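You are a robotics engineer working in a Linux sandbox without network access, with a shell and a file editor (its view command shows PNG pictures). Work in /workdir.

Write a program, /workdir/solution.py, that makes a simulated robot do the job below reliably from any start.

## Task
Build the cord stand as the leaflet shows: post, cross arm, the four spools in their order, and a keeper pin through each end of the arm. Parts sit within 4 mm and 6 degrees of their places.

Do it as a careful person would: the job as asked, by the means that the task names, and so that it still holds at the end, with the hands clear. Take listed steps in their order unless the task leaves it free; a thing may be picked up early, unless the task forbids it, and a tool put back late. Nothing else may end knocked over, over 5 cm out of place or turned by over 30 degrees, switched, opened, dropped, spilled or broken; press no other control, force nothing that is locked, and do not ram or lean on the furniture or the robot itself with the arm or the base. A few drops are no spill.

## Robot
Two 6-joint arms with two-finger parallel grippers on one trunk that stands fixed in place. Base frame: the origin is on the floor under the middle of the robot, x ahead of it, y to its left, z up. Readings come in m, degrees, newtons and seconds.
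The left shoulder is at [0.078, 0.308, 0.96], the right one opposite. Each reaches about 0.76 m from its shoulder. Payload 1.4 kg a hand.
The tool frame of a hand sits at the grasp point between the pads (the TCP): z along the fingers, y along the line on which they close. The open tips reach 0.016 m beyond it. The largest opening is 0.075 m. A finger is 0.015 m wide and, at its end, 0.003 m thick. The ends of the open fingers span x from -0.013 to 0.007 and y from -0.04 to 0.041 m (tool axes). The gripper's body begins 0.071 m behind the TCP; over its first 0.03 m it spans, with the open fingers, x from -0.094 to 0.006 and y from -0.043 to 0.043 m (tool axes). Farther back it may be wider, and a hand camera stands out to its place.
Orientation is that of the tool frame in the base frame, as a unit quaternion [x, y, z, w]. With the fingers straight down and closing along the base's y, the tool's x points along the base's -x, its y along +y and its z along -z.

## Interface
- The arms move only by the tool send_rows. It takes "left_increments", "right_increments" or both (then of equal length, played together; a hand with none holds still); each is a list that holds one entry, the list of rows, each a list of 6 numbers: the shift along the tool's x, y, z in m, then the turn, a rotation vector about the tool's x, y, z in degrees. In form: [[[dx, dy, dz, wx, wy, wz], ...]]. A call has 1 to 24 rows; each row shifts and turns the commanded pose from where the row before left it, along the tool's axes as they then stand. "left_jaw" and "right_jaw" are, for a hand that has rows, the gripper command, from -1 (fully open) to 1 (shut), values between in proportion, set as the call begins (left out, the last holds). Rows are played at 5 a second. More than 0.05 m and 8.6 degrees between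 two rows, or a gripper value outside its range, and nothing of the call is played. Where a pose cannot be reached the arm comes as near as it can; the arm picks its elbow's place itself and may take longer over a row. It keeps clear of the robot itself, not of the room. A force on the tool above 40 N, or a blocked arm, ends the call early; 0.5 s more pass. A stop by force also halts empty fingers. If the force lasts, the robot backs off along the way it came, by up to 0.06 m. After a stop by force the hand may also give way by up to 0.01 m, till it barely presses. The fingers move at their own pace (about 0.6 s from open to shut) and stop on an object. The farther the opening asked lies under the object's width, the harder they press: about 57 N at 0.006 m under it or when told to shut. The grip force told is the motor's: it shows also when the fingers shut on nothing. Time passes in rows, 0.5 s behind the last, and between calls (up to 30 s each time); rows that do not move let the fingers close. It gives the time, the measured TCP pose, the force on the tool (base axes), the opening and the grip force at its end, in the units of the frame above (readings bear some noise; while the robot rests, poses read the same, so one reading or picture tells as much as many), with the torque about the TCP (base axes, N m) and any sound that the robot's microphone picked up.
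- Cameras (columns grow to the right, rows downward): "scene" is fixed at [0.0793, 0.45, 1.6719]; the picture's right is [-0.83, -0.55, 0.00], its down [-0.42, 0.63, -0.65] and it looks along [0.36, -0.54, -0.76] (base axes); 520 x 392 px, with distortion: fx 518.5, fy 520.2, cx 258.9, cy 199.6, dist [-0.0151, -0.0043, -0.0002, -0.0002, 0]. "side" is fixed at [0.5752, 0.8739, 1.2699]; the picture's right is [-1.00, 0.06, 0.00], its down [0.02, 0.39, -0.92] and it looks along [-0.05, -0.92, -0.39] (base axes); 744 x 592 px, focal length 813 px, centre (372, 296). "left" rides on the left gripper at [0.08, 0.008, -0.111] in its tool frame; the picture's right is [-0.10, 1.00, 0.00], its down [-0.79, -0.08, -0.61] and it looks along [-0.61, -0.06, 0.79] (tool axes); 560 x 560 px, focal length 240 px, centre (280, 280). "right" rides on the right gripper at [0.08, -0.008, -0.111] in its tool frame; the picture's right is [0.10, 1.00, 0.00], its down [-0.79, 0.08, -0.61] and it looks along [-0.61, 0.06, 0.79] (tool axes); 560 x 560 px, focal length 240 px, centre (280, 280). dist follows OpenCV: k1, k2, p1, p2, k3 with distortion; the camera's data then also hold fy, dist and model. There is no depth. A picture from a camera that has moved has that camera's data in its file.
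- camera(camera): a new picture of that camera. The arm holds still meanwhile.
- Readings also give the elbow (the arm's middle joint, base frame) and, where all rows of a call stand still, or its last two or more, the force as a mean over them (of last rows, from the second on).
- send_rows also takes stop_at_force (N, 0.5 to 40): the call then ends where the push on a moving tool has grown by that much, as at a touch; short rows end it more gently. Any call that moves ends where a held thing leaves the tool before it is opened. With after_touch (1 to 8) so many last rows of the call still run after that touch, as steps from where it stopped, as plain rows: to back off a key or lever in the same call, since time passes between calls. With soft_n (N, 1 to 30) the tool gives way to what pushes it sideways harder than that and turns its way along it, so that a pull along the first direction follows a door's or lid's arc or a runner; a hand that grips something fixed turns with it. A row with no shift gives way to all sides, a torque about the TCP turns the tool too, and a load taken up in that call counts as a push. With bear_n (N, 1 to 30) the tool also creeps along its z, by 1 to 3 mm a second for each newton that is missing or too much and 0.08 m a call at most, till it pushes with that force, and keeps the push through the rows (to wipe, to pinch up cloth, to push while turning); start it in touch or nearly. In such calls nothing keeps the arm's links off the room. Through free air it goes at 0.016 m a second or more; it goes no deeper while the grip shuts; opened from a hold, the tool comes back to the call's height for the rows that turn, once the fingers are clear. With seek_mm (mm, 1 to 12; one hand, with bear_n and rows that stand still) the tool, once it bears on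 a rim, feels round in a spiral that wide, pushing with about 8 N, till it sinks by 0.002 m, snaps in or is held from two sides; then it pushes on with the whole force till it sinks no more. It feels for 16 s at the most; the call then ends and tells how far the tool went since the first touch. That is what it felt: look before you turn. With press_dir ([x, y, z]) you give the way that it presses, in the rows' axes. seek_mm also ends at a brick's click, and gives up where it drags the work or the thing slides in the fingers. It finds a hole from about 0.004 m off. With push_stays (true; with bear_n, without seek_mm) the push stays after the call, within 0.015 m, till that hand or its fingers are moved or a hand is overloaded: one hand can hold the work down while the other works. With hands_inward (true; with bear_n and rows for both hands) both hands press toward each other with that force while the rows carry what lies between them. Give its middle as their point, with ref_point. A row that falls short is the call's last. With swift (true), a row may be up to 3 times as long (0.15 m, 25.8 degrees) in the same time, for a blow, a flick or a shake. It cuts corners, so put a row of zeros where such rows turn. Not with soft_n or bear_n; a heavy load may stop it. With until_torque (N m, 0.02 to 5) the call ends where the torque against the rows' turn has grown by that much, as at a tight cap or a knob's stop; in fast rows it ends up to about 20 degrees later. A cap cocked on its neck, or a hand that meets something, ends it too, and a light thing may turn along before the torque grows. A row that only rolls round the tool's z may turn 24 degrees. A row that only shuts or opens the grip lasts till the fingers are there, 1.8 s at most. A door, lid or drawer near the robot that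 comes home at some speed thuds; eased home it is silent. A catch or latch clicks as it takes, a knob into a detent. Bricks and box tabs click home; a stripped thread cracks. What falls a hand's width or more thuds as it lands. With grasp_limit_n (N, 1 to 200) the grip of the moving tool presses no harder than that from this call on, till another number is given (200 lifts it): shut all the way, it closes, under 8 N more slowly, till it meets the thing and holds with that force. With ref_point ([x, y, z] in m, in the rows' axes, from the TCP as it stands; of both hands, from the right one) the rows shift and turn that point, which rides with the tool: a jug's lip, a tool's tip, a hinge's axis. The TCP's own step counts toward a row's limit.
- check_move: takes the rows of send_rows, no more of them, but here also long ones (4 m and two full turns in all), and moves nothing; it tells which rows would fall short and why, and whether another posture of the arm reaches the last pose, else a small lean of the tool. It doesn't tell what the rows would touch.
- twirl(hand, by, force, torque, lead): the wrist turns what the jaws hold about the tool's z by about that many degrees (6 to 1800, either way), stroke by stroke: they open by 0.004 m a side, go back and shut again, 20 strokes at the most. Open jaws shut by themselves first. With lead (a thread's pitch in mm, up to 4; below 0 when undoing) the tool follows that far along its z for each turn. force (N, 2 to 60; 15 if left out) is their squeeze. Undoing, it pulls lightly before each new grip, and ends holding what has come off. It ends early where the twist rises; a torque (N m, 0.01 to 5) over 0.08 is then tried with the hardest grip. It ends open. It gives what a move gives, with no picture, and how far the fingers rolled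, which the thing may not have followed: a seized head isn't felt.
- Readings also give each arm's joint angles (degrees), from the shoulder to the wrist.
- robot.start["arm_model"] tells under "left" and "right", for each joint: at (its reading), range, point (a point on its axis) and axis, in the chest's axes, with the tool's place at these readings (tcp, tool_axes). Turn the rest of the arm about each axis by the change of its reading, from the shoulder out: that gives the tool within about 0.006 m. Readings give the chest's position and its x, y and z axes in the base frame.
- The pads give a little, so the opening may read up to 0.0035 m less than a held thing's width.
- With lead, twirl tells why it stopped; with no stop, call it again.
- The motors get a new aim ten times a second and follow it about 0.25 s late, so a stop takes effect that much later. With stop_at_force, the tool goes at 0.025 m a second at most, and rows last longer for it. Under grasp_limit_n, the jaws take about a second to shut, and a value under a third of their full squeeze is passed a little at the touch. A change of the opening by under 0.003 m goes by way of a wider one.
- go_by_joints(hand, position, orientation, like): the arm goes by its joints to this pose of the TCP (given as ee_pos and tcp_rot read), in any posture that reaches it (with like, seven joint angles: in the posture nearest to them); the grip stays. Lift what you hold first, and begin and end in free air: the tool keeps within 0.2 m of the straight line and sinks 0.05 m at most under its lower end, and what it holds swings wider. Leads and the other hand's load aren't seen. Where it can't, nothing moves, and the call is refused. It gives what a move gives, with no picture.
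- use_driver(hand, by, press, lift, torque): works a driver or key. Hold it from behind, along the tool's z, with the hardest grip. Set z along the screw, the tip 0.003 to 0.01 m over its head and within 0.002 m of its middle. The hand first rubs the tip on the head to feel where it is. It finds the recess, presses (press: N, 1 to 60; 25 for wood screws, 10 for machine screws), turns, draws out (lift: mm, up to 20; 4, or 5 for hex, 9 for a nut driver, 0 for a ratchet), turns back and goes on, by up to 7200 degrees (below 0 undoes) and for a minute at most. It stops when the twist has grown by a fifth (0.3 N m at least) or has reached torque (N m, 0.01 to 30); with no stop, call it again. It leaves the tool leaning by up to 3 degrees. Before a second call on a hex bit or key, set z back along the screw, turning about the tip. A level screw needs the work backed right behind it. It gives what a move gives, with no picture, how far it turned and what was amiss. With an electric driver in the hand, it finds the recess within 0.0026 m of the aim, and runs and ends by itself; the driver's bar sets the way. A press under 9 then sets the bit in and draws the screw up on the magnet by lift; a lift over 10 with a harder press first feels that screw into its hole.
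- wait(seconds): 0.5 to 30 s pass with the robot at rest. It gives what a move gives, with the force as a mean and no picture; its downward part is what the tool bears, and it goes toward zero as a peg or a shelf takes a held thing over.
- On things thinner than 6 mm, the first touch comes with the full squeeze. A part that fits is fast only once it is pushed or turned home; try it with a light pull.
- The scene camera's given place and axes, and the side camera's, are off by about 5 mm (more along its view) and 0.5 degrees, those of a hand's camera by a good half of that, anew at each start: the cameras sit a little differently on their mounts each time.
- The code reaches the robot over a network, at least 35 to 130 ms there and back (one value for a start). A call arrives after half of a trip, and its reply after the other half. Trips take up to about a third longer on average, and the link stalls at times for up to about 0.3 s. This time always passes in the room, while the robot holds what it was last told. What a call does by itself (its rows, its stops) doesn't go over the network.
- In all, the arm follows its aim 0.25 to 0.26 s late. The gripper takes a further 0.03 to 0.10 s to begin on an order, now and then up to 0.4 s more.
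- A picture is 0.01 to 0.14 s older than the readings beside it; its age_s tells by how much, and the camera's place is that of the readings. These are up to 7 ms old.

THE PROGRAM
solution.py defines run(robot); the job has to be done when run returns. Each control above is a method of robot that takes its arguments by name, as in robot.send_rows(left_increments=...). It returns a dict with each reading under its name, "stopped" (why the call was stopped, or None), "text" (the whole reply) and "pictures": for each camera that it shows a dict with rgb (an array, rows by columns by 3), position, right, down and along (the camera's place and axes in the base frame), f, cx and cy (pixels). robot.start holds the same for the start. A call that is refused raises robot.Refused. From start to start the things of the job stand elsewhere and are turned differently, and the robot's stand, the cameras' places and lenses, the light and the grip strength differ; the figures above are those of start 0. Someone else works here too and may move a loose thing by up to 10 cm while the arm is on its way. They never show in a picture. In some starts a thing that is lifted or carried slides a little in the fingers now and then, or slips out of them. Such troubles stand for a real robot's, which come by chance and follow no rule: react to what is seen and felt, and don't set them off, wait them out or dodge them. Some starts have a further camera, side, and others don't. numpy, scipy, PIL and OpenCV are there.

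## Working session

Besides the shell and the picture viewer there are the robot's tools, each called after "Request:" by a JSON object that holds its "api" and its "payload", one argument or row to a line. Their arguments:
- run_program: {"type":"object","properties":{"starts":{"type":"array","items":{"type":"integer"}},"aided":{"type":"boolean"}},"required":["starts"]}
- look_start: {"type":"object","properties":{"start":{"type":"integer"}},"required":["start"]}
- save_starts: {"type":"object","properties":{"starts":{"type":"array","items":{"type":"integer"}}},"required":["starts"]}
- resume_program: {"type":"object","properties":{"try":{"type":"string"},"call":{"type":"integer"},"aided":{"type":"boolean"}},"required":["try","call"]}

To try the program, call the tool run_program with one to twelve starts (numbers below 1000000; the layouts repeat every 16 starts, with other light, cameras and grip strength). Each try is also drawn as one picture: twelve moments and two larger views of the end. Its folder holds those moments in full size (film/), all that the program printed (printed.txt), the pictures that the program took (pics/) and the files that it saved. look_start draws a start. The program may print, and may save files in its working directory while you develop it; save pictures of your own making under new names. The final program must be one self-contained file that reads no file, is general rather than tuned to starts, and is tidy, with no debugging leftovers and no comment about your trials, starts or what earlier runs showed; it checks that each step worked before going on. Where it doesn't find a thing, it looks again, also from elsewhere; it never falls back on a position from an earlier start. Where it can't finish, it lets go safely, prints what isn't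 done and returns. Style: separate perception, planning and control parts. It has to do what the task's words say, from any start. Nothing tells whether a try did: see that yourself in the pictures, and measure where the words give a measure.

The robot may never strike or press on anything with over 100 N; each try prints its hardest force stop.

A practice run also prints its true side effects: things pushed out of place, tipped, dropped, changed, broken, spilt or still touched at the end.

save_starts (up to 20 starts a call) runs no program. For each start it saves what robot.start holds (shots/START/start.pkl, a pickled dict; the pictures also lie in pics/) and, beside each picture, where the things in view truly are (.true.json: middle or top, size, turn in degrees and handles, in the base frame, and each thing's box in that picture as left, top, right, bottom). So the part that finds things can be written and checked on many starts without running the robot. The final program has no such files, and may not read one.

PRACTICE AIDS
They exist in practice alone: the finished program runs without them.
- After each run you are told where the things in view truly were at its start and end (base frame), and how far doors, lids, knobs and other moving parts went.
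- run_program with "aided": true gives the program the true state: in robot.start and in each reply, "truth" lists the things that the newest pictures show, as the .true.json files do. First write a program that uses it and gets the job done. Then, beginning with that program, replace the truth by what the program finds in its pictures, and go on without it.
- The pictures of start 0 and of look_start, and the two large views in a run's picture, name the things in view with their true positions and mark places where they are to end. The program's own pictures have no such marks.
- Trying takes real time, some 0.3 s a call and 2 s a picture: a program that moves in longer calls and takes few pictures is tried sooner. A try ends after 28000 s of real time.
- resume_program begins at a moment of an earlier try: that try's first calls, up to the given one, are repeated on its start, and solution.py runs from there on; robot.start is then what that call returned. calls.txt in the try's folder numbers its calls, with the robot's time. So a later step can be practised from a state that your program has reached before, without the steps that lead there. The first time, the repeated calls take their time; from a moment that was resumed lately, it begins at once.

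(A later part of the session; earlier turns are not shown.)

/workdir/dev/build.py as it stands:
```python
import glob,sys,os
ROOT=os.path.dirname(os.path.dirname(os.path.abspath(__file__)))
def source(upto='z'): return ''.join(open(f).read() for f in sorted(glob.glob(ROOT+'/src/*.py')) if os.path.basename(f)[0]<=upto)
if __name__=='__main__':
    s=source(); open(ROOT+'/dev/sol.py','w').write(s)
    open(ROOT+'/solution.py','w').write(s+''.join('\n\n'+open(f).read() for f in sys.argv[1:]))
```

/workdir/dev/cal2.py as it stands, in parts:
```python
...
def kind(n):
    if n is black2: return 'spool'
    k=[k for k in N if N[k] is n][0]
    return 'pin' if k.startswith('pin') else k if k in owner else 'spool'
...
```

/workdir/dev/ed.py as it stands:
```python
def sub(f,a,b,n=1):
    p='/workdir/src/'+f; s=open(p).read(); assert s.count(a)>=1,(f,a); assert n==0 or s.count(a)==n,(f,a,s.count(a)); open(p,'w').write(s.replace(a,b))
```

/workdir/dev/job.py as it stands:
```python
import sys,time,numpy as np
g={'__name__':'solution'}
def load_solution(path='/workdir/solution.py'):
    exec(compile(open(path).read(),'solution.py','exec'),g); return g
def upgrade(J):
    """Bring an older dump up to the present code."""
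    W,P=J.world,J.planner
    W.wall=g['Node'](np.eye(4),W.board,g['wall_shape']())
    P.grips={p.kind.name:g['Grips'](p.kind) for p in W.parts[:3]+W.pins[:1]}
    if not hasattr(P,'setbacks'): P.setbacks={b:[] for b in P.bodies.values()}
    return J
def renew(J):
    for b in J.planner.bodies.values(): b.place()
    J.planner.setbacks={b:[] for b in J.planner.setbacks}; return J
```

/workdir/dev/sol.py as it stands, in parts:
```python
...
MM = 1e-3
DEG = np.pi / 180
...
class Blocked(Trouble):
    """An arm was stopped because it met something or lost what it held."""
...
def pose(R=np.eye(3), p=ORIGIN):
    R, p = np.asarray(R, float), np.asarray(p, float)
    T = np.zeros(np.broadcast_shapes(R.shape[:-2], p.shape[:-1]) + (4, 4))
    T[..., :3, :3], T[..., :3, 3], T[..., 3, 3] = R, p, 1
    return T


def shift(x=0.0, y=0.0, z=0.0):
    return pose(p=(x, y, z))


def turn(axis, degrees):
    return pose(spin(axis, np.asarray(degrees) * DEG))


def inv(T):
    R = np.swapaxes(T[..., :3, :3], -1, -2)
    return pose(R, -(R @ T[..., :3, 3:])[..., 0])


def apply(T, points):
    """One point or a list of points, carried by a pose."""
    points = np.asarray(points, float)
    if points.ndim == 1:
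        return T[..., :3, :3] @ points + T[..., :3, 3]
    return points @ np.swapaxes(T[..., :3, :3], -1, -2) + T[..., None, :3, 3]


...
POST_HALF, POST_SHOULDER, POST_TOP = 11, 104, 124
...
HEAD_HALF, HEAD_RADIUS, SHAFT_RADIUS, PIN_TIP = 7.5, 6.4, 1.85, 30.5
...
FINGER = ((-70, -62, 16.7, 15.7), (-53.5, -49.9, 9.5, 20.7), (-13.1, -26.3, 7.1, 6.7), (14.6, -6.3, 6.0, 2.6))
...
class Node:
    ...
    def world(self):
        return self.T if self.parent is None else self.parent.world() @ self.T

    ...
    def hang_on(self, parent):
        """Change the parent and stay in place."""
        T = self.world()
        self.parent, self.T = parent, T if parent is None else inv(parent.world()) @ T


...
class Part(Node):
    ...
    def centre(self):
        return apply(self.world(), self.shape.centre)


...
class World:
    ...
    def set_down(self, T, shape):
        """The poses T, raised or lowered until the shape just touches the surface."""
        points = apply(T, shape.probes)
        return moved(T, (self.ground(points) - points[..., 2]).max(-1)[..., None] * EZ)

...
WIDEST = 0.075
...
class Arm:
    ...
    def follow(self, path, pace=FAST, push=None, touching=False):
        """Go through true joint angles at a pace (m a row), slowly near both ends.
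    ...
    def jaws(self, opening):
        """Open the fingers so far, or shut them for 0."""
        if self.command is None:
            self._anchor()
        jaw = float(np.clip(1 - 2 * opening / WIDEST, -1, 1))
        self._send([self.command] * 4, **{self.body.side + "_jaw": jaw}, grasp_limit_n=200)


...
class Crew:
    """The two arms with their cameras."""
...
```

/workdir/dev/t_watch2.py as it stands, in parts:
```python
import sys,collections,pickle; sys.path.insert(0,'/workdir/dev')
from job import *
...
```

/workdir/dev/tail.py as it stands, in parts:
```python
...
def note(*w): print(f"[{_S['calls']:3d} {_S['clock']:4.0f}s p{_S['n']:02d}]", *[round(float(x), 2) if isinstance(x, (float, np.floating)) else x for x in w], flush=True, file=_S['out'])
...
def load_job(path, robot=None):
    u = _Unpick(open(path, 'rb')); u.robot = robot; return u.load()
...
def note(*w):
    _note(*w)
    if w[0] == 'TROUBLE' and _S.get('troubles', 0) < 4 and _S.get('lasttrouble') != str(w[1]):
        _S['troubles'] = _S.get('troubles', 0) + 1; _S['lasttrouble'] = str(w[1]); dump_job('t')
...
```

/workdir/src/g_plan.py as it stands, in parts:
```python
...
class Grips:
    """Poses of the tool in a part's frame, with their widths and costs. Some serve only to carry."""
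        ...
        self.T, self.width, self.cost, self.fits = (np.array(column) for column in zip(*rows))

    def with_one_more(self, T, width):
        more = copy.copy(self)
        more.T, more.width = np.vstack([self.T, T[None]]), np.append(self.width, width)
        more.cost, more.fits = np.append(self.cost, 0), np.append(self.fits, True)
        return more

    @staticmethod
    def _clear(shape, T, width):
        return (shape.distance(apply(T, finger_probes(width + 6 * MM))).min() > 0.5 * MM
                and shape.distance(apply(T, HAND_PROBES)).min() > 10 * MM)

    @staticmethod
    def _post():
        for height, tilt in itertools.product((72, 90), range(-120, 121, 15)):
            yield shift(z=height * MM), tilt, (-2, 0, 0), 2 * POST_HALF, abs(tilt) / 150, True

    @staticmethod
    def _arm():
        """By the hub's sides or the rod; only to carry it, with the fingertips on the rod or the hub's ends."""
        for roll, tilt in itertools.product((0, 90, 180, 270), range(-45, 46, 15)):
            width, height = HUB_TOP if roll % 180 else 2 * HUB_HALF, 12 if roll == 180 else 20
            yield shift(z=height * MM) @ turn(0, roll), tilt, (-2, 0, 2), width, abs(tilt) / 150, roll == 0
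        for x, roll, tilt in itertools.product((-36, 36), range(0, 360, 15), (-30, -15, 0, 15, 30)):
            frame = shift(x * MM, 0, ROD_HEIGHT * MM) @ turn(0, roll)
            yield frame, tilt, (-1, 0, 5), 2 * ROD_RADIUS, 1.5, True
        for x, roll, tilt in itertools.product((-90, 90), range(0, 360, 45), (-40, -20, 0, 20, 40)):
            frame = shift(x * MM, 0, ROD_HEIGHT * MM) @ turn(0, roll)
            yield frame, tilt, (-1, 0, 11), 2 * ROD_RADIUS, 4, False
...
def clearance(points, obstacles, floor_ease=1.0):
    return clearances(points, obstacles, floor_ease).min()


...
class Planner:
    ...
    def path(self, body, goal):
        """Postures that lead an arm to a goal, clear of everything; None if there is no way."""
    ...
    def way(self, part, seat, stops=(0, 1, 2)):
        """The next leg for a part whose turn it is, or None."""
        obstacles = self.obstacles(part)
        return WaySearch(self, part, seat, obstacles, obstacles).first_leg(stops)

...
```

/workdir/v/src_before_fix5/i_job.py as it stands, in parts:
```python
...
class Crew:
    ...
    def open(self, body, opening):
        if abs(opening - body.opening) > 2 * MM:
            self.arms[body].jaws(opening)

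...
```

```bash
cd /workdir && cat runs/*/printed.txt | grep "left the tool" | sed 's/: stopped.*//' | sort | uniq -c; cat runs/*/printed.txt | grep -E "Trying again" | grep -v "left the tool" | sed 's/stopped in row [0-9]*//' | cut -c1-110 | sort | uniq -c | sort -rn | head -40; grep -h "find post" runs/0[12]*/notes.txt | sed 's/.*find post//' | awk '{print $NF}' | sort | uniq -c | sort -rn | head
```

```text
      4 Trying again (blue spool)
      2 Trying again (cross arm)
      3 Trying again (green spool)
      2 Trying again (left keeper pin)
      6 Trying again (red spool)
      2 Trying again (right keeper pin)
     12 Trying again (cross arm): the cross arm can't be reached.
     11 Trying again (red spool): the red spool was not found.
     11 Trying again (green spool): the green spool can't be reached.
     10 Trying again (cross arm): the cross arm lies otherwise than planned.
      9 Trying again (cross arm): the cross arm was not found.
      5 Trying again (left keeper pin): the keeper pin lies otherwise than planned.
      5 Trying again (cross arm): a part has been moved.
      4 Trying again (red spool): a part has been moved.
      4 Trying again (green spool): the green spool has slid in the fingers.
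      4 Trying again (cross arm): the cross arm did not enter.
      3 Trying again (left keeper pin): a part has been moved.
      2 Trying again (right keeper pin): the keeper pin has slid in the fingers.
      2 Trying again (right keeper pin): a part has been moved.
      2 Trying again (red spool): the red spool has slid in the fingers.
      2 Trying again (blue spool): the blue spool has slid in the fingers.
      1 Trying again (right keeper pin): a pose is out of reach.
      1 Trying again (red spool): the green spool has slid in the fingers.
      1 Trying again (post): the post has slid in the fingers.
      1 Trying again (left keeper pin): the keeper pin or its seat doesn't show where it should.
      1 Trying again (left keeper pin): the keeper pin can't be reached.
      1 Trying again (cross arm): the keeper pin lies otherwise than planned.
      1 Trying again (cross arm):  (right hand): the force on the tool passed its limit at 40 N (the readings are from
      1 Trying again (blue spool): the blue spool lies otherwise than planned.
      1 Trying again (blue spool): a part has been moved.
      1 Trying again (blue spool):  (left hand): the arm was blocked; the commanded pose is now the measured one.
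      1 Trying again (black spool): the black spool did not enter.
      1 Trying again (black spool): a part has been moved.
     60 ]
     54 61.9]
     38 62.1]
     22 61.8]
     19 61.7]
     14 62.2]
     11 61.6]
      5 False
      5 61.5]
      4 62.4]
```

```bash
cd /workdir && cat src/f_eyes.py | sed -n 170,428p
```

```text
        def poses(v):
            return pose(spin(axis, v[:, 2]) @ thing.T[:3, :3], thing.T[:3, 3] + np.insert(v[:, :2], axis, 0, 1))

        def score(v):
            return self.merit(thing.shape, thing.parent.world() @ poses(v))

        return poses(climb(score, np.zeros(3), np.diag(np.array([way, way, angle]) ** 2), 8, 150)[0][None])[0]


FITS = 0.5


def in_axes_of(T, cov):
    """A covariance given in the outer frame's axes, as seen in the axes of T."""
    R = block_diag(T[:3, :3], T[:3, :3])
    return R.T @ cov @ R


def about_centre(kind, cov):
    """A part's covariance from that of its middle; a round part's spin is not estimated."""
    if kind.round:
        cov = cov.copy()
        cov[5, :], cov[:, 5], cov[5, 5] = 0, 0, (0.05 * DEG) ** 2
    to_centre = adjoint(pose(p=kind.shape.centre))
    return to_centre @ cov @ to_centre.T


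def loose_doubt(kind, T, mm, degrees):
    """Covariance for a part that lies at about T: its height is known better than its place."""
    return about_centre(kind, in_axes_of(T, spread(mm, mm, mm / 2.5, degrees / 1.5, degrees / 1.5, degrees)))


def grip_doubt(kind, T, mm, degrees):
    """Covariance for a part at about T in the tool frame: it slides and turns between the pads."""
    to_part = adjoint(inv(T))
    cov = to_part @ spread(mm, mm / 5, mm, degrees / 4, degrees, degrees / 4) @ to_part.T
    return about_centre(kind, cov) if kind.round else cov


def refit(views, part, scene, mean, doubts, restarts):
    """Measure a part that is expected at mean, doubting that more and more until it fits every view.

    Returns the share of its outline that shows, or None if too little of it is in view.
    The part is left as it was unless the share is at least FITS.
    """
    last, cov = part.T, part.cov
    near = about_centre(part.kind, spread(0.8, 0.8, 0.8, 1.5, 1.5, 1.5))
    others = np.random.default_rng(4).multivariate_normal(np.zeros(6), doubts[1], restarts, method="eigh")
    trials = [(doubts[0], (last, near))] + [(doubt, None) for doubt in doubts[1:]]
    trials += [(doubts[-1], (nudge(mean, x * (1 + 2 * k / restarts)), near)) for k, x in enumerate(others)]
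    results = []
    for doubt, head_start in trials:
        part.T, part.cov = mean, doubt
        sets, (after,) = fit(views, [part], scene, [part], 4, head_start)
        share, length = support(sets, part)
        x = gap(mean, part.T)
        price = 0.05 * bool(results) + 0.02 * np.sqrt(x @ np.linalg.solve(doubts[1], x))
        results.append((share - price - (length < 40), share, length, part.T, after))
        if all(found >= 0.72 * total - 4 for found, total in map(Edges.tally, sets)):
            break
    _, share, length, T, after = max(results, key=lambda result: result[0])
    part.T, part.cov = (T, after) if share >= FITS and length >= 40 else (last, cov)
    return share if length >= (40 if share >= FITS else 70) else None


class Eyes:
    """Takes pictures and keeps the world and the bodies true to them."""

    def __init__(self, robot, world, bodies):
        self.robot, self.world, self.bodies = robot, world, bodies
        self.fixed = {}
        for name in ("scene", "side"):
            picture = robot.start["pictures"].get(name)
            if picture is not None:
                axes = np.column_stack([picture["right"], picture["down"], picture["along"]])
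                self.fixed[name] = Node(pose(Rotation.from_matrix(axes).as_matrix(), picture["position"]),
                                        cov=spread(8, 8, 14, 0.7, 0.7, 0.7))

    def _take(self, name):
        picture = self.robot.camera(camera=name)["pictures"][name]
        own = self.bodies.get(name)
        pieces = [piece for body in self.bodies.values() if body is not own for piece in body.pieces()]
        if own is None:
            return View(picture, self.fixed[name], pieces)
        return View(picture, own.eye, pieces + own.fingers + [own.palm])

    def _blueness(self, view):
        """+1 where a view shows the board, -1 where it doesn't, 0 where the robot is in the way."""
        free = cv2.erode((view.expect([])[1] == ANY).astype(np.uint8), np.ones((9, 9)))
        blue = np.tanh(6 * (view.tones[..., 2] - view.tones[..., 1] - 0.18))
        return cv2.GaussianBlur(blue * free, (0, 0), 2)

    def _board_pattern(self):
        """Points on and around the board, in its frame, with +1 for those that are blue."""
        world = self.world
        points = np.dstack([world.cells, world.heights])[::5, ::5].reshape(-1, 3)
        signs = np.where(world.stuffs[::5, ::5].ravel() == BOARD, 1.0, -1.0)
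        near = (np.abs(points[:, :2]) < (np.array(BOARD_HALF) + 45) * MM).all(1)
        return points[near], signs[near]

    def find_board(self, with_hands):
        """Place the board, and with it the world. Returns the fixed cameras' views, or None."""
        views = [self._take(name) for name in list(self.fixed) + list(self.bodies) * with_hands]
        maps = [self._blueness(view) for view in views]
        points, signs = self._board_pattern()

        def poses(v):
            return pose(spin(2, v[:, 3]), v[:, :3])

        def score(v):
            placed = apply(poses(v), points)
            agree = sum(lookup(image, view.project(placed)[0], 0) @ signs for view, image in zip(views, maps))
            return agree - 8 * ((v[:, 2] - 0.75) / 0.015) ** 2

        cov = np.diag(np.array([0.08, 0.12, 0.01, 6 * DEG]) ** 2)
        best, agreement = climb(score, np.array([0.47, 0, 0.75, 0]), cov, 9)
        if agreement < 0.25 * len(points):
            return None
        self.world.board.T = poses(best[None])[0]
        return [view for view in views[:len(self.fixed)] if self._register(view, view.eye, True) is not None]

    def _align(self, view, node):
        """Bring a camera whose place is known only roughly near enough for the edges to be found."""
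        points, signs = self._board_pattern()
        points = apply(self.world.board.T, points)
        first, eye_in_node = node.T, inv(node.world()) @ view.eye.world()
        depth = view.project(points)[1]
        weights = signs * np.clip(view.f / np.maximum(depth, 0.1) / 600, 0, 1.5) * (depth > 0.05)
        image, precision = self._blueness(view), np.linalg.inv(node.cov)

        def score(x):
            local = apply(inv(nudge(first, x) @ eye_in_node), points)
            pixels = view.centre + view.f * local[..., :2] / np.maximum(local[..., 2:], 1e-3)
            return lookup(image, pixels, 0) @ weights - 2 * ((x @ precision) * x).sum(1)

        return nudge(first, climb(score, np.zeros(6), 1.5 * node.cov, 8)[0])

    def _register(self, view, node, rough):
        """Fit a camera's node to the board and the foot. Returns its covariance then, or None."""
        world = self.world
        landmarks = [world.board, world.foot]
        first, cov, foot, tones = node.T, node.cov, world.foot.T, view.tones
        searches = [(1, 0.6), (9, 0.6)]
        for wider, need in searches if rough else [(0, 0.6), *searches, (0, 0.35)]:
            node.cov = cov * max(wider, 1)
            view.tones = tones.copy()
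            node.T = guess = self._align(view, node) if wider else first
            view.balance(view.expect(world.things())[1])
            node.T = first
            sets, (after, foot_after) = fit([view], landmarks, world.things(), [node, world.foot], 5,
                                            (guess, spread(5, 5, 5, 1, 1, 1)) if wider else None)
            share, length = support(sets, *landmarks)
            board_share, board_length = support(sets, world.board)
            if share > need or (board_share > 0.75 and board_length > 300) or (length < 100 and not wider):
                world.foot.cov = foot_after + spread(0.1, 0.1, 0.001, 0.001, 0.001, 0.05)
                self._follow_foot(view, *support(sets, world.foot))
                information = np.linalg.inv(after) - np.linalg.inv(node.cov) + np.linalg.inv(cov)
                node.cov = after + spread(0.1, 0.1, 0.1, 0.01, 0.01, 0.01)
                return np.linalg.inv(information)
            node.T, node.cov, world.foot.T = first, cov, foot
        return None

    def _follow_foot(self, view, share, length):
        """If the foot doesn't show where it stood, look for where it has gone."""
        world, foot = self.world, self.world.foot
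        if share > 0.5 or length < 300:
            return
        last, cov = foot.T, foot.cov
        for search in (False, True):
            foot.T = last
            foot.T = Finder(world, [view], foot).slid(foot, 2, 0.05, 12 * DEG) if search else last
            foot.cov = spread(5, 5, 0.05, 0.02, 0.02, 3)
            sets, (after,) = fit([view], [foot], world.things(), [foot], 6)
            note("FOOT", share, length, support(sets, foot), gap(last, foot.T) / POSE_UNITS)
            if support(sets, foot)[0] > 0.75:
                foot.cov = after + spread(1, 1, 0.001, 0.001, 0.001, 0.5)
                world.chart()
                return
        foot.T, foot.cov = last, cov

    def _fit_mount(self, view, body):
        """The fingers' outline tells how the camera sits on the hand."""
        sets, (cov,) = fit([view], body.fingers, [], [body.eye], 4)
        if support(sets, *body.fingers)[0] > 0.75:
            body.mount, body.mount_cov = body.eye.T, cov + spread(0.2, 0.2, 0.2, 0.02, 0.02, 0.02)
            body.mount_pictures += 1
        body.eye.T = body.mount

    def look(self, name):
        """A new picture with its camera placed by what it shows, or None if it can't be placed."""
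        body = self.bodies.get(name)
        if body is None:
            view = self._take(name)
            return None if self._register(view, view.eye, False) is None else view
        body.place()
        view = self._take(name)
        if body.mount_pictures < 3 and body.held is None and body.opening > 0.07:
            self._fit_mount(view, body)
        tool, predicted, before = body.tool, body.tool.T, body.tool.cov
        after = self._register(view, tool, np.trace(before[3:, 3:]) > (1.2 * DEG) ** 2)
        if after is None:
            return None
        body.model.absorb(body.H, before, after, gap(predicted, tool.T))
        body.q = body.model.ik(tool.T)
        return view

    def measure(self, views, part):
        """Measure a part whose pose is about known. Returns the share of it that shows, or None."""
        kind, T, scene = part.kind, part.T, self.world.things()
        if part.state == "built":
            doubts = [about_centre(kind, wider * part.seat.play) for wider in (1, 1, 12)]
            return refit(views, part, scene, part.seat.T, doubts, 4)
        if part.state == "held":
            doubts = [part.cov + grip_doubt(kind, T, *by) for by in ((0.3, 0.7), (2.5, 5), (6, 12))]
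            share = refit(views, part, scene, T, doubts, 10)
            if share is not None and share < FITS:
                T = Finder(self.world, views, part).slid(part, 1, 10 * MM, 15 * DEG)
                note("      slid", gap(part.T, T) / POSE_UNITS)
                share = refit(views, part, scene, T, doubts[1:], 10) or share
            return share
        doubts = [part.cov + loose_doubt(kind, T, *by) for by in ((0.8, 1.5), (3, 6), (7, 12))]
        return refit(views, part, scene, T, doubts, 0)

    def review(self, view):
        """Measure the loose parts that show well in a view; those that have gone are lost.

        From afar, a part is left as it was if its outline or its colours still show there.
        """
        for part in self.world.with_state("loose"):
            pixels, depth = view.project(apply(part.T, part.shape.corners))
            if 0.03 < depth.min() < 0.42 and view.inside(pixels).mean() > 0.6:
                before, centre, afar = (part.T, part.cov), part.centre(), depth.min() > 0.22
                share = self.measure([view], part)
                if share is not None and share < 0.72:
                    finder = Finder(self.world, [view], part)
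                    colours = finder.colours(part)
                    note("      colours", part.name, colours, afar)
                    found = (afar and colours > 0.3) or finder.find(part, (part.centre(), 0.04))
                    if not found and share < FITS and colours < (-0.2 if afar else 0.25):
                        part.state = "lost"
                if afar and norm(part.centre() - centre) < 3 * MM:
                    part.T, part.cov = before

    def find_in_seat(self, views, part):
        """Look for a part all along its way into its seat. True if it is there."""
        seat, results = part.seat, []
        doubt = about_centre(part.kind, seat.play + spread(0.5, 0.5, 2.5, 1, 1, 1))
        for out in np.arange(0, seat.depth - 3 * MM, 6 * MM):
            trial = Node(seat.T @ shift(z=out), seat.base, part.shape, doubt)
            sets, (cov,) = fit(views, [trial], self.world.things(part) + [trial], [trial], 4)
            share, length = support(sets, trial)
            results.append((share * (length > 30), trial.T, cov))
            if results[-1][0] > 0.85:
                break
        share, T, cov = max(results, key=lambda result: result[0])
        note("   in seat", share, len(results), gap(seat.T, T) / POSE_UNITS)
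        if share > 0.55:
            part.T, part.cov, part.parent, part.state = T, cov, seat.base, "built"
        return share > 0.55
```

```bash
cd /workdir && python - <<'EOF'
import sys; sys.path.insert(0,'/workdir/dev')
from ed import sub
sub('g_plan.py','''    @staticmethod
    def _post():
        for height, tilt in itertools.product((72, 90), range(-120, 121, 15)):
            yield shift(z=height * MM), tilt, (-2, 0, 0), 2 * POST_HALF, abs(tilt) / 150, True
''','''    @staticmethod
    def _shallow(height, tilt, past):
        """For a long part that lies: a grip about at a height, with the pads only so far past its axis."""
        tip, _, half_width, _ = FINGER[-1]
        along, across = np.cos(tilt * DEG), np.sin(tilt * DEG)
        end = (half_width * abs(along) - past) * np.sign(across), 0, height - 1.3 * half_width * abs(across) * along
        return pose(p=np.array(end) * MM), tilt, (0, 0, tip)

    def _post(self):
        for height, tilt in itertools.product((72, 90), range(-120, 121, 15)):
            yield shift(z=height * MM), tilt, (-2, 0, 0), 2 * POST_HALF, abs(tilt) / 150, True
        for height, tilt, sign in itertools.product((30, 62, 85), range(30, 151, 15), (1, -1)):
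            yield *self._shallow(height, sign * tilt, 8), 2 * POST_HALF, 1.5, height > 50
''')
sub('g_plan.py','''    @staticmethod
    def _pin():
        """By the head, or by the shaft. If the pin lies, the pads reach only a little past its axis."""
        tip, _, half_width, _ = FINGER[-1]
        for tilt in range(0, 360, 10):
            yield np.eye(4), tilt, (0, 0, 6), 2 * HEAD_RADIUS, 0.0, True
            along, across = np.cos(tilt * DEG), np.sin(tilt * DEG)
            for up, past, cost in ((0, 5, 0.2), (3, 5, 0.5), (-20, 4, 2.5)) if abs(across) > 0.6 else ():
                end = np.array([(half_width * abs(along) - past) * np.sign(across), 0,
                                up - 1.3 * half_width * abs(across) * along])
                width = 2 * (HEAD_RADIUS if up >= 0 else SHAFT_RADIUS)
                yield pose(p=end * MM), tilt, (0, 0, tip), width, cost + along ** 2, up >= 0
''','''    def _pin(self):
        """By the head; or, only to carry it, by the shaft."""
        for tilt in range(0, 360, 10):
            yield np.eye(4), tilt, (0, 0, 6), 2 * HEAD_RADIUS, 0.0, True
            slant = np.cos(tilt * DEG) ** 2
            for up, past, cost in ((0, 5, 0.2), (3, 5, 0.5), (-20, 4, 2.5)) if slant < 0.64 else ():
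                width = 2 * (HEAD_RADIUS if up >= 0 else SHAFT_RADIUS)
                yield *self._shallow(up, tilt, past), width, cost + slant, up >= 0
''')
EOF
python dev/build.py dev/tail.py && cat > /tmp/map4.py <<'EOF'
import sys; sys.path.insert(0,'/workdir/dev')
import job, glob, time
g=job.load_solution(); globals().update({k:v for k,v in g.items() if k[0]!='_'})
g['_S']['out']=open('/dev/null','w')
np.set_printoptions(precision=3,suppress=True,linewidth=200)
J=job.renew(load_job('runs/029_start183/job_72_t.pkl')); W,P=J.world,J.planner
old=P.grips['pin']
P.grips={p.kind.name:Grips(p.kind) for p in W.parts[:3]+W.pins[:1]}
assert np.allclose(old.T,P.grips['pin'].T) and np.allclose(old.cost,P.grips['pin'].cost)
p=W.post; s=P.seats[0]; p.hang_on(None); p.state='loose'; p.seat=None
y=float(sys.argv[1])
for yaw in range(0,360,45):
    row=[]; t0=time.time()
    for x in (0.37,0.52,0.58,0.61,0.63,0.67,0.70):
        p.T=W.set_down(shift(x,y,0.8)@turn(2,yaw)@p.kind.rests[0].T,p.shape)
        if clearance(apply(p.T,p.shape.probes),[W.leaflet]+W.parts[2:])<0 or p.centre()[2]>W.board.T[2,3]+0.021: row.append('   L '); continue
        leg=P.way(p,s); row.append('%5.1f'%(leg.cost if leg else np.inf))
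    print(y,'%3d'%yaw,' '.join(row),round(time.time()-t0))
EOF
for r in -0.12 0.03; do python /tmp/map4.py $r > /tmp/m$r.txt & done; wait; cat /tmp/m-0.12.txt /tmp/m0.03.txt
```

```text
-0.12   0    L     L    7.0   7.6   7.9   9.5   9.3 5
-0.12  45   0.6   6.5   7.1   7.6   8.2   9.2   9.7 6
-0.12  90   1.5   6.4   7.0   inf   inf   inf   inf 2
-0.12 135   0.4   3.6   1.9   2.2   inf   inf   inf 1
-0.12 180    L     L    4.8   4.9   4.9   3.6   4.9 4
-0.12 225   3.5   4.9   4.9   4.7   4.7   4.8   5.3 5
-0.12 270   1.6   1.5   1.9   inf   inf   inf   inf 0
-0.12 315   0.6   6.5   7.0   7.4   inf   inf   inf 3
0.03   0   0.9    L    9.8   9.5   inf   inf   inf 3
0.03  45   0.6    L    9.3   9.5   9.2   9.9   inf 4
0.03  90   3.8    L    2.5   inf   inf   inf   inf 1
0.03 135   0.5    L    4.8   4.2   3.7   4.0   inf 3
0.03 180   3.0    L    2.8   6.2   inf   inf   inf 1
0.03 225   0.4    L    3.8   4.8   4.8   inf   inf 3
0.03 270   1.9    L   12.1   inf   inf   inf   inf 1
0.03 315   0.6    L    inf   inf   inf  11.6   inf 3
```

```bash
cd /workdir && cat > dev/tail_drop.py <<'EOF'

_go = Crew.go
_dropped = set()
def _go2(s, body, q):
    part = body.held
    if part is not None and part not in _dropped and part.kind.name in DROP_KINDS:
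        path = s.planner.path(body, q)
        if path is not None:
            _dropped.add(part)
            random = np.random.default_rng(int(abs(body.q[0]) * 1e7))
            k = int(random.uniform(0.1, 0.85) * len(path)) + 1
            s.arms[body].follow(path[:k])
            note("TESTDROP", part.name, apply(inv(s.world.board.T), part.centre()) / MM)
            s.arms[body].jaws(min(body.opening + 25 * MM, WIDEST))
            raise Blocked("test drop")
    _go(s, body, q)
Crew.go = _go2
DROP_KINDS = ("post", "arm", "pin")
EOF
python dev/build.py dev/tail.py dev/tail_drop.py
```

```text
(no output)
```

Request:
{"api": "run_program", "payload": {
  "starts": [185,186,187,188,189,190,191,192]
}}

```text
start 185: the program ran to its end; ended at 1785 s after 760 calls; force stops 0; side effects: none; picture: runs/031_start185/film.png
truly, at the start (base frame, m): stand post middle [0.35, -0.075, 0.811], turned -90.0 degrees; cross arm middle [0.486, -0.221, 0.768], turned -116.0 degrees; black cord spool middle [0.354, 0.456, 0.76], turned -69.0 degrees; red cord spool middle [0.506, 0.387, 0.773], turned -23.0 degrees; green cord spool middle [0.401, 0.256, 0.774], turned 114.0 degrees; blue cord spool middle [0.583, 0.213, 0.764], turned -147.0 degrees; keeper pin middle [0.35, -0.15, 0.769], turned -90.0 degrees; keeper pin middle [0.3, -0.187, 0.759], turned 101.0 degrees; stand foot middle [0.385, 0.075, 0.767], turned -90.0 degrees; blue work board middle [0.425, 0.075, 0.756], turned -90.0 degrees
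truly, at the end (base frame, m): stand post middle [0.385, 0.075, 0.819], turned -90.0 degrees; cross arm middle [0.385, 0.075, 0.881], turned -90.0 degrees; black cord spool middle [0.385, 0.112, 0.887], turned 90.0 degrees; red cord spool middle [0.385, 0.038, 0.887], turned -90.0 degrees; green cord spool middle [0.385, 0.153, 0.887], turned 90.0 degrees; blue cord spool middle [0.385, -0.002, 0.887], turned 89.0 degrees; keeper pin middle [0.397, -0.117, 0.756], turned -166.0 degrees; keeper pin middle [0.387, 0.019, 0.764], turned 149.0 degrees
truly, parts that move: brown mailer right front ear turns from 90 (shut) to 0 (open) degrees: -0 at the start, -0 to -0 on the way, -0 at the end
Trying again (post): test drop.
Trying again (cross arm): the cross arm lies otherwise than planned.
Trying again (cross arm): test drop.
Trying again (cross arm): a part has been moved.
Trying again (right keeper pin): test drop.
Trying again (right keeper pin): test drop.
Trying again (right keeper pin): a part has been moved.
Trying again (right keeper pin): the keeper pin lies otherwise than planned.
Trying again (right keeper pin): the keeper pin has slid in the fingers.
Trying again (right keeper pin): a part has been moved.
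Trying again (right keeper pin): a part has been moved.
Trying again (right keeper pin): a part has been moved.
Trying again (right keeper pin): a part has been moved.
Trying again (right keeper pin): a part has been moved.
Trying again (right keeper pin): a part has been moved.
Trying again (right keeper pin): the keeper pin lies otherwise than planned.
Giving up: the keeper pin lies otherwise than planned.
Not in place: right keeper pin, left keeper pin.

start 186: the program ran to its end; ended at 1305 s after 644 calls; force stops 0; side effects: none; picture: runs/031_start186/film.png
truly, at the start (base frame, m): stand post middle [0.45, -0.075, 0.811], turned -90.0 degrees; cross arm middle [0.621, -0.049, 0.768], turned 111.0 degrees; black cord spool middle [0.367, 0.053, 0.764], turned 113.0 degrees; red cord spool middle [0.612, 0.297, 0.773], turned 110.0 degrees; green cord spool middle [0.544, 0.406, 0.771], turned -80.0 degrees; blue cord spool middle [0.687, 0.197, 0.76], turned -109.0 degrees; keeper pin middle [0.468, -0.109, 0.755], turned 107.0 degrees; keeper pin middle [0.578, -0.233, 0.755], turned 125.0 degrees; stand foot middle [0.485, 0.075, 0.767], turned -90.0 degrees; blue work board middle [0.525, 0.075, 0.756], turned -90.0 degrees
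truly, at the end (base frame, m): stand post middle [0.486, 0.079, 0.819], turned 0.0 degrees; cross arm middle [0.486, 0.079, 0.881], turned -90.0 degrees; black cord spool middle [0.486, 0.116, 0.887], turned 90.0 degrees; red cord spool middle [0.486, 0.042, 0.887], turned -90.0 degrees; green cord spool middle [0.486, 0.156, 0.887], turned -90.0 degrees; blue cord spool middle [0.486, 0.002, 0.887], turned 90.0 degrees; keeper pin middle [0.486, 0.19, 0.891], turned -66.0 degrees; keeper pin middle [0.486, -0.032, 0.891], turned 92.0 degrees
Trying again (post): test drop.
Trying again (post): the post has slid in the fingers.
Trying again (post): the post has slid in the fingers.
Trying again (post): the post lies otherwise than planned.
Trying again (post): the post has slid in the fingers.
Trying again (cross arm): stopped in row 10 (right hand): the held thing left the tool; the commanded pose is now the measured one.
Trying again (cross arm): test drop.
Trying again (cross arm): the cross arm lies otherwise than planned.
Trying again (right keeper pin): test drop.
Trying again (right keeper pin): test drop.
The cord stand is built.

start 187: the program ran to its end; ended at 3870 s after 1649 calls; force stops 0; side effects: none; picture: runs/031_start187/film.png
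truly, at the start (base frame, m): stand post middle [0.45, -0.225, 0.811], turned -90.0 degrees; cross arm middle [0.667, -0.256, 0.764], turned -47.0 degrees; black cord spool middle [0.594, 0.101, 0.773], turned -22.0 degrees; red cord spool middle [0.355, 0.042, 0.764], turned -137.0 degrees; green cord spool middle [0.36, 0.13, 0.764], turned 68.0 degrees; blue cord spool middle [0.497, 0.239, 0.773], turned -95.0 degrees; keeper pin middle [0.38, -0.212, 0.759], turned -161.0 degrees; keeper pin middle [0.357, -0.374, 0.759], turned 125.0 degrees; stand foot middle [0.485, -0.075, 0.767], turned -90.0 degrees; blue work board middle [0.525, -0.075, 0.756], turned -90.0 degrees
truly, at the end (base frame, m): stand post middle [0.485, -0.075, 0.819], turned -1.0 degrees; cross arm middle [0.485, -0.075, 0.881], turned -92.0 degrees; black cord spool middle [0.487, -0.038, 0.887], turned -92.0 degrees; red cord spool middle [0.484, -0.112, 0.887], turned -93.0 degrees; green cord spool middle [0.488, 0.002, 0.887], turned 88.0 degrees; blue cord spool middle [0.483, -0.152, 0.887], turned -93.0 degrees; keeper pin middle [0.483, -0.186, 0.891], turned 164.0 degrees
Trying again (post): test drop.
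Trying again (post): the post has slid in the fingers.
Trying again (cross arm): test drop.
Trying again (cross arm): the cross arm has slid in the fingers.
Trying again (right keeper pin): test drop.
Trying again (right keeper pin): test drop.
Trying again (right keeper pin): the keeper pin lies otherwise than planned.
Trying again (right keeper pin): a part has been moved.
Trying again (right keeper pin): stopped in row 13 (left hand): the held thing left the tool; the commanded pose is now the measured one.
Trying again (right keeper pin): a part has been moved.
Trying again (left keeper pin): the keeper pin was not found.
Trying again (left keeper pin): the keeper pin was not found.
Trying again (left keeper pin): the keeper pin was not found.
Trying again (left keeper pin): the keeper pin was not found.
Trying again (left keeper pin): the keeper pin was not found.
Trying again (left keeper pin): the keeper pin was not found.
Trying again (left keeper pin): the keeper pin was not found.
Trying again (left keeper pin): the keeper pin was not found.
Trying again (left keeper pin): the keeper pin was not found.
Trying again (left keeper pin): the keeper pin was not found.
Trying again (left keeper pin): the keeper pin was not found.
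Trying again (left keeper pin): the keeper pin was not found.
Giving up: the keeper pin was not found.
Not in place: left keeper pin.

start 188: the program ran to its end; ended at 989 s after 481 calls; force stops 0; side effects: none; picture: runs/031_start188/film.png
truly, at the start (base frame, m): stand post middle [0.35, -0.075, 0.811], turned -90.0 degrees; cross arm middle [0.56, -0.007, 0.764], turned -102.0 degrees; black cord spool middle [0.265, 0.228, 0.764], turned -162.0 degrees; red cord spool middle [0.347, 0.27, 0.773], turned -28.0 degrees; green cord spool middle [0.455, 0.411, 0.773], turned 176.0 degrees; blue cord spool middle [0.425, 0.257, 0.773], turned 36.0 degrees; keeper pin middle [0.364, -0.123, 0.755], turned -151.0 degrees; keeper pin middle [0.3, -0.214, 0.759], turned -175.0 degrees; stand foot middle [0.385, 0.075, 0.767], turned -90.0 degrees; blue work board middle [0.425, 0.075, 0.756], turned -90.0 degrees
truly, at the end (base frame, m): stand post middle [0.385, 0.075, 0.819], turned -180.0 degrees; cross arm middle [0.385, 0.076, 0.881], turned 90.0 degrees; black cord spool middle [0.385, 0.113, 0.887], turned 90.0 degrees; red cord spool middle [0.385, 0.039, 0.887], turned -90.0 degrees; green cord spool middle [0.386, 0.154, 0.887], turned 90.0 degrees; blue cord spool middle [0.385, -0.002, 0.887], turned -90.0 degrees; keeper pin middle [0.385, -0.036, 0.891], turned 173.0 degrees; keeper pin middle [0.385, 0.187, 0.891], turned -26.0 degrees
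Trying again (post): test drop.
Trying again (post): stopped in row 12 (left hand): the held thing left the tool; the commanded pose is now the measured one.
Trying again (post): the post lies otherwise than planned.
Trying again (cross arm): test drop.
Trying again (cross arm): test drop.
Trying again (right keeper pin): a part has been moved.
Trying again (right keeper pin): test drop.
Trying again (left keeper pin): the keeper pin lies otherwise than planned.
The cord stand is built.

start 189: the program ran to its end; ended at 2137 s after 943 calls; force stops 0; side effects: twine pin on the floor; picture: runs/031_start189/film.png
truly, at the start (base frame, m): stand post middle [0.4, -0.175, 0.811], turned -90.0 degrees; cross arm middle [0.633, -0.14, 0.759], turned -132.0 degrees; black cord spool middle [0.486, 0.341, 0.765], turned -29.0 degrees; red cord spool middle [0.26, 0.306, 0.765], turned -84.0 degrees; green cord spool middle [0.532, 0.37, 0.764], turned 20.0 degrees; blue cord spool middle [0.438, 0.156, 0.773], turned -157.0 degrees; keeper pin middle [0.469, -0.179, 0.755], turned -44.0 degrees; keeper pin middle [0.371, -0.268, 0.755], turned 0.0 degrees; stand foot middle [0.435, -0.025, 0.767], turned -90.0 degrees; blue work board middle [0.475, -0.025, 0.756], turned -90.0 degrees
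truly, at the end (base frame, m): stand post middle [0.435, -0.025, 0.819], turned 0.0 degrees; cross arm middle [0.435, -0.025, 0.881], turned -91.0 degrees; black cord spool middle [0.436, 0.012, 0.887], turned -91.0 degrees; red cord spool middle [0.434, -0.062, 0.887], turned 89.0 degrees; green cord spool middle [0.436, 0.053, 0.887], turned -91.0 degrees; blue cord spool middle [0.433, -0.103, 0.887], turned 89.0 degrees; keeper pin middle [0.38, -0.271, 0.756], turned 1.0 degrees
truly, parts that move: brown mailer right front ear turns from 90 (shut) to 0 (open) degrees: -0 at the start, -0 to -0 on the way, -0 at the end; brown mailer front wall turns from 90 (shut) to 0 (open) degrees: 0 at the start, 0 to 0 on the way, 0 at the end; brown mailer left front ear turns from 90 (shut) to 0 (open) degrees: -0 at the start, -0 to -0 on the way, -0 at the end
Trying again (post): test drop.
Trying again (post): the post has slid in the fingers.
Trying again (cross arm): test drop.
Trying again (right keeper pin): a part has been moved.
Trying again (right keeper pin): test drop.
Trying again (right keeper pin): the keeper pin can't be reached.
Trying again (right keeper pin): the keeper pin can't be reached.
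Trying again (right keeper pin): the keeper pin can't be reached.
Trying again (right keeper pin): the keeper pin can't be reached.
Trying again (right keeper pin): the keeper pin can't be reached.
Trying again (right keeper pin): the keeper pin can't be reached.
Trying again (right keeper pin): the keeper pin can't be reached.
Trying again (right keeper pin): the keeper pin can't be reached.
Trying again (right keeper pin): the keeper pin can't be reached.
Trying again (right keeper pin): the keeper pin can't be reached.
Giving up: the keeper pin can't be reached.
Not in place: right keeper pin, left keeper pin.

start 190: the program ran to its end; ended at 881 s after 456 calls; force stops 0; side effects: none; picture: runs/031_start190/film.png
truly, at the start (base frame, m): stand post middle [0.35, -0.125, 0.811], turned -90.0 degrees; cross arm middle [0.571, -0.067, 0.759], turned 122.0 degrees; black cord spool middle [0.255, 0.18, 0.764], turned 165.0 degrees; red cord spool middle [0.332, 0.346, 0.773], turned 146.0 degrees; green cord spool middle [0.387, 0.48, 0.765], turned 9.0 degrees; blue cord spool middle [0.593, 0.129, 0.764], turned 174.0 degrees; keeper pin middle [0.342, -0.088, 0.756], turned -92.0 degrees; keeper pin middle [0.329, -0.18, 0.756], turned 165.0 degrees; stand foot middle [0.385, 0.025, 0.767], turned -90.0 degrees; blue work board middle [0.425, 0.025, 0.756], turned -90.0 degrees
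truly, at the end (base frame, m): stand post middle [0.385, 0.025, 0.819], turned 0.0 degrees; cross arm middle [0.385, 0.025, 0.881], turned 90.0 degrees; black cord spool middle [0.385, 0.062, 0.887], turned 90.0 degrees; red cord spool middle [0.385, -0.012, 0.887], turned 90.0 degrees; green cord spool middle [0.386, 0.102, 0.887], turned -90.0 degrees; blue cord spool middle [0.385, -0.052, 0.887], turned 90.0 degrees; keeper pin middle [0.385, -0.086, 0.891], turned 170.0 degrees; keeper pin middle [0.386, 0.136, 0.891], turned 22.0 degrees
Trying again (post): test drop.
Trying again (post): the post has slid in the fingers.
Trying again (cross arm): test drop.
Trying again (cross arm): test drop.
Trying again (cross arm): a part has been moved.
Trying again (left keeper pin): test drop.
The cord stand is built.

start 191: the program ran to its end; ended at 940 s after 471 calls; force stops 0; side effects: none; picture: runs/031_start191/film.png
truly, at the start (base frame, m): stand post middle [0.35, -0.275, 0.811], turned -90.0 degrees; cross arm middle [0.568, -0.336, 0.763], turned -54.0 degrees; black cord spool middle [0.276, -0.038, 0.764], turned 107.0 degrees; red cord spool middle [0.444, 0.174, 0.773], turned 87.0 degrees; green cord spool middle [0.299, 0.255, 0.764], turned 158.0 degrees; blue cord spool middle [0.555, 0.202, 0.768], turned 172.0 degrees; keeper pin middle [0.382, -0.27, 0.756], turned 151.0 degrees; keeper pin middle [0.317, -0.456, 0.755], turned 171.0 degrees; stand foot middle [0.385, -0.125, 0.767], turned -90.0 degrees; blue work board middle [0.425, -0.125, 0.756], turned -90.0 degrees
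truly, at the end (base frame, m): stand post middle [0.385, -0.124, 0.819], turned 0.0 degrees; cross arm middle [0.385, -0.124, 0.881], turned 91.0 degrees; black cord spool middle [0.385, -0.087, 0.887], turned 91.0 degrees; red cord spool middle [0.386, -0.161, 0.887], turned 91.0 degrees; green cord spool middle [0.384, -0.047, 0.887], turned 91.0 degrees; blue cord spool middle [0.386, -0.202, 0.887], turned -89.0 degrees; keeper pin middle [0.387, -0.235, 0.891], turned 128.0 degrees; keeper pin middle [0.35, -0.325, 0.756], turned -109.0 degrees
Trying again (post): test drop.
Trying again (post): the post has slid in the fingers.
Trying again (cross arm): test drop.
Trying again (cross arm): test drop.
Trying again (blue spool): stopped in row 19 (left hand): the held thing left the tool; the commanded pose is now the measured one.
Trying again (right keeper pin): test drop.
Trying again (left keeper pin): the keeper pin can't be reached.
Trying again (left keeper pin): the keeper pin can't be reached.
Trying again (left keeper pin): the keeper pin can't be reached.
Trying again (left keeper pin): the keeper pin can't be reached.
Trying again (left keeper pin): the keeper pin can't be reached.
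Trying again (left keeper pin): the keeper pin can't be reached.
Trying again (left keeper pin): the keeper pin can't be reached.
Trying again (left keeper pin): the keeper pin can't be reached.
Trying again (left keeper pin): the keeper pin can't be reached.
Trying again (left keeper pin): the keeper pin can't be reached.
Trying again (left keeper pin): the keeper pin can't be reached.
Trying again (left keeper pin): the keeper pin can't be reached.
Giving up: the keeper pin can't be reached.
Not in place: left keeper pin.

start 192: the program ran to its end; ended at 1012 s after 524 calls; force stops 0; side effects: none; picture: runs/031_start192/film.png
truly, at the start (base frame, m): stand post middle [0.45, -0.225, 0.811], turned -90.0 degrees; cross arm middle [0.635, -0.197, 0.768], turned -179.0 degrees; black cord spool middle [0.591, 0.049, 0.773], turned 60.0 degrees; red cord spool middle [0.393, 0.108, 0.768], turned 19.0 degrees; green cord spool middle [0.694, -0.068, 0.764], turned -98.0 degrees; blue cord spool middle [0.505, 0.204, 0.773], turned -49.0 degrees; keeper pin middle [0.504, -0.272, 0.756], turned 132.0 degrees; keeper pin middle [0.512, -0.405, 0.756], turned 158.0 degrees
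truly, at the end (base frame, m): stand post middle [0.485, -0.074, 0.819], turned -90.0 degrees; cross arm middle [0.485, -0.074, 0.881], turned -90.0 degrees; black cord spool middle [0.485, -0.037, 0.887], turned 90.0 degrees; red cord spool middle [0.485, -0.111, 0.887], turned 90.0 degrees; green cord spool middle [0.485, 0.003, 0.887], turned 90.0 degrees; blue cord spool middle [0.486, -0.151, 0.887], turned -90.0 degrees; keeper pin middle [0.486, -0.185, 0.891], turned -59.0 degrees; keeper pin middle [0.484, 0.036, 0.891], turned 86.0 degrees
Trying again (post): test drop.
Trying again (post): the post has slid in the fingers.
Trying again (post): the post has slid in the fingers.
Trying again (cross arm): test drop.
Trying again (right keeper pin): test drop.
Trying again (right keeper pin): test drop.
Trying again (left keeper pin): a part has been moved.
Trying again (left keeper pin): the keeper pin lies otherwise than planned.
Trying again (left keeper pin): the keeper pin lies otherwise than planned.
The cord stand is built.
```

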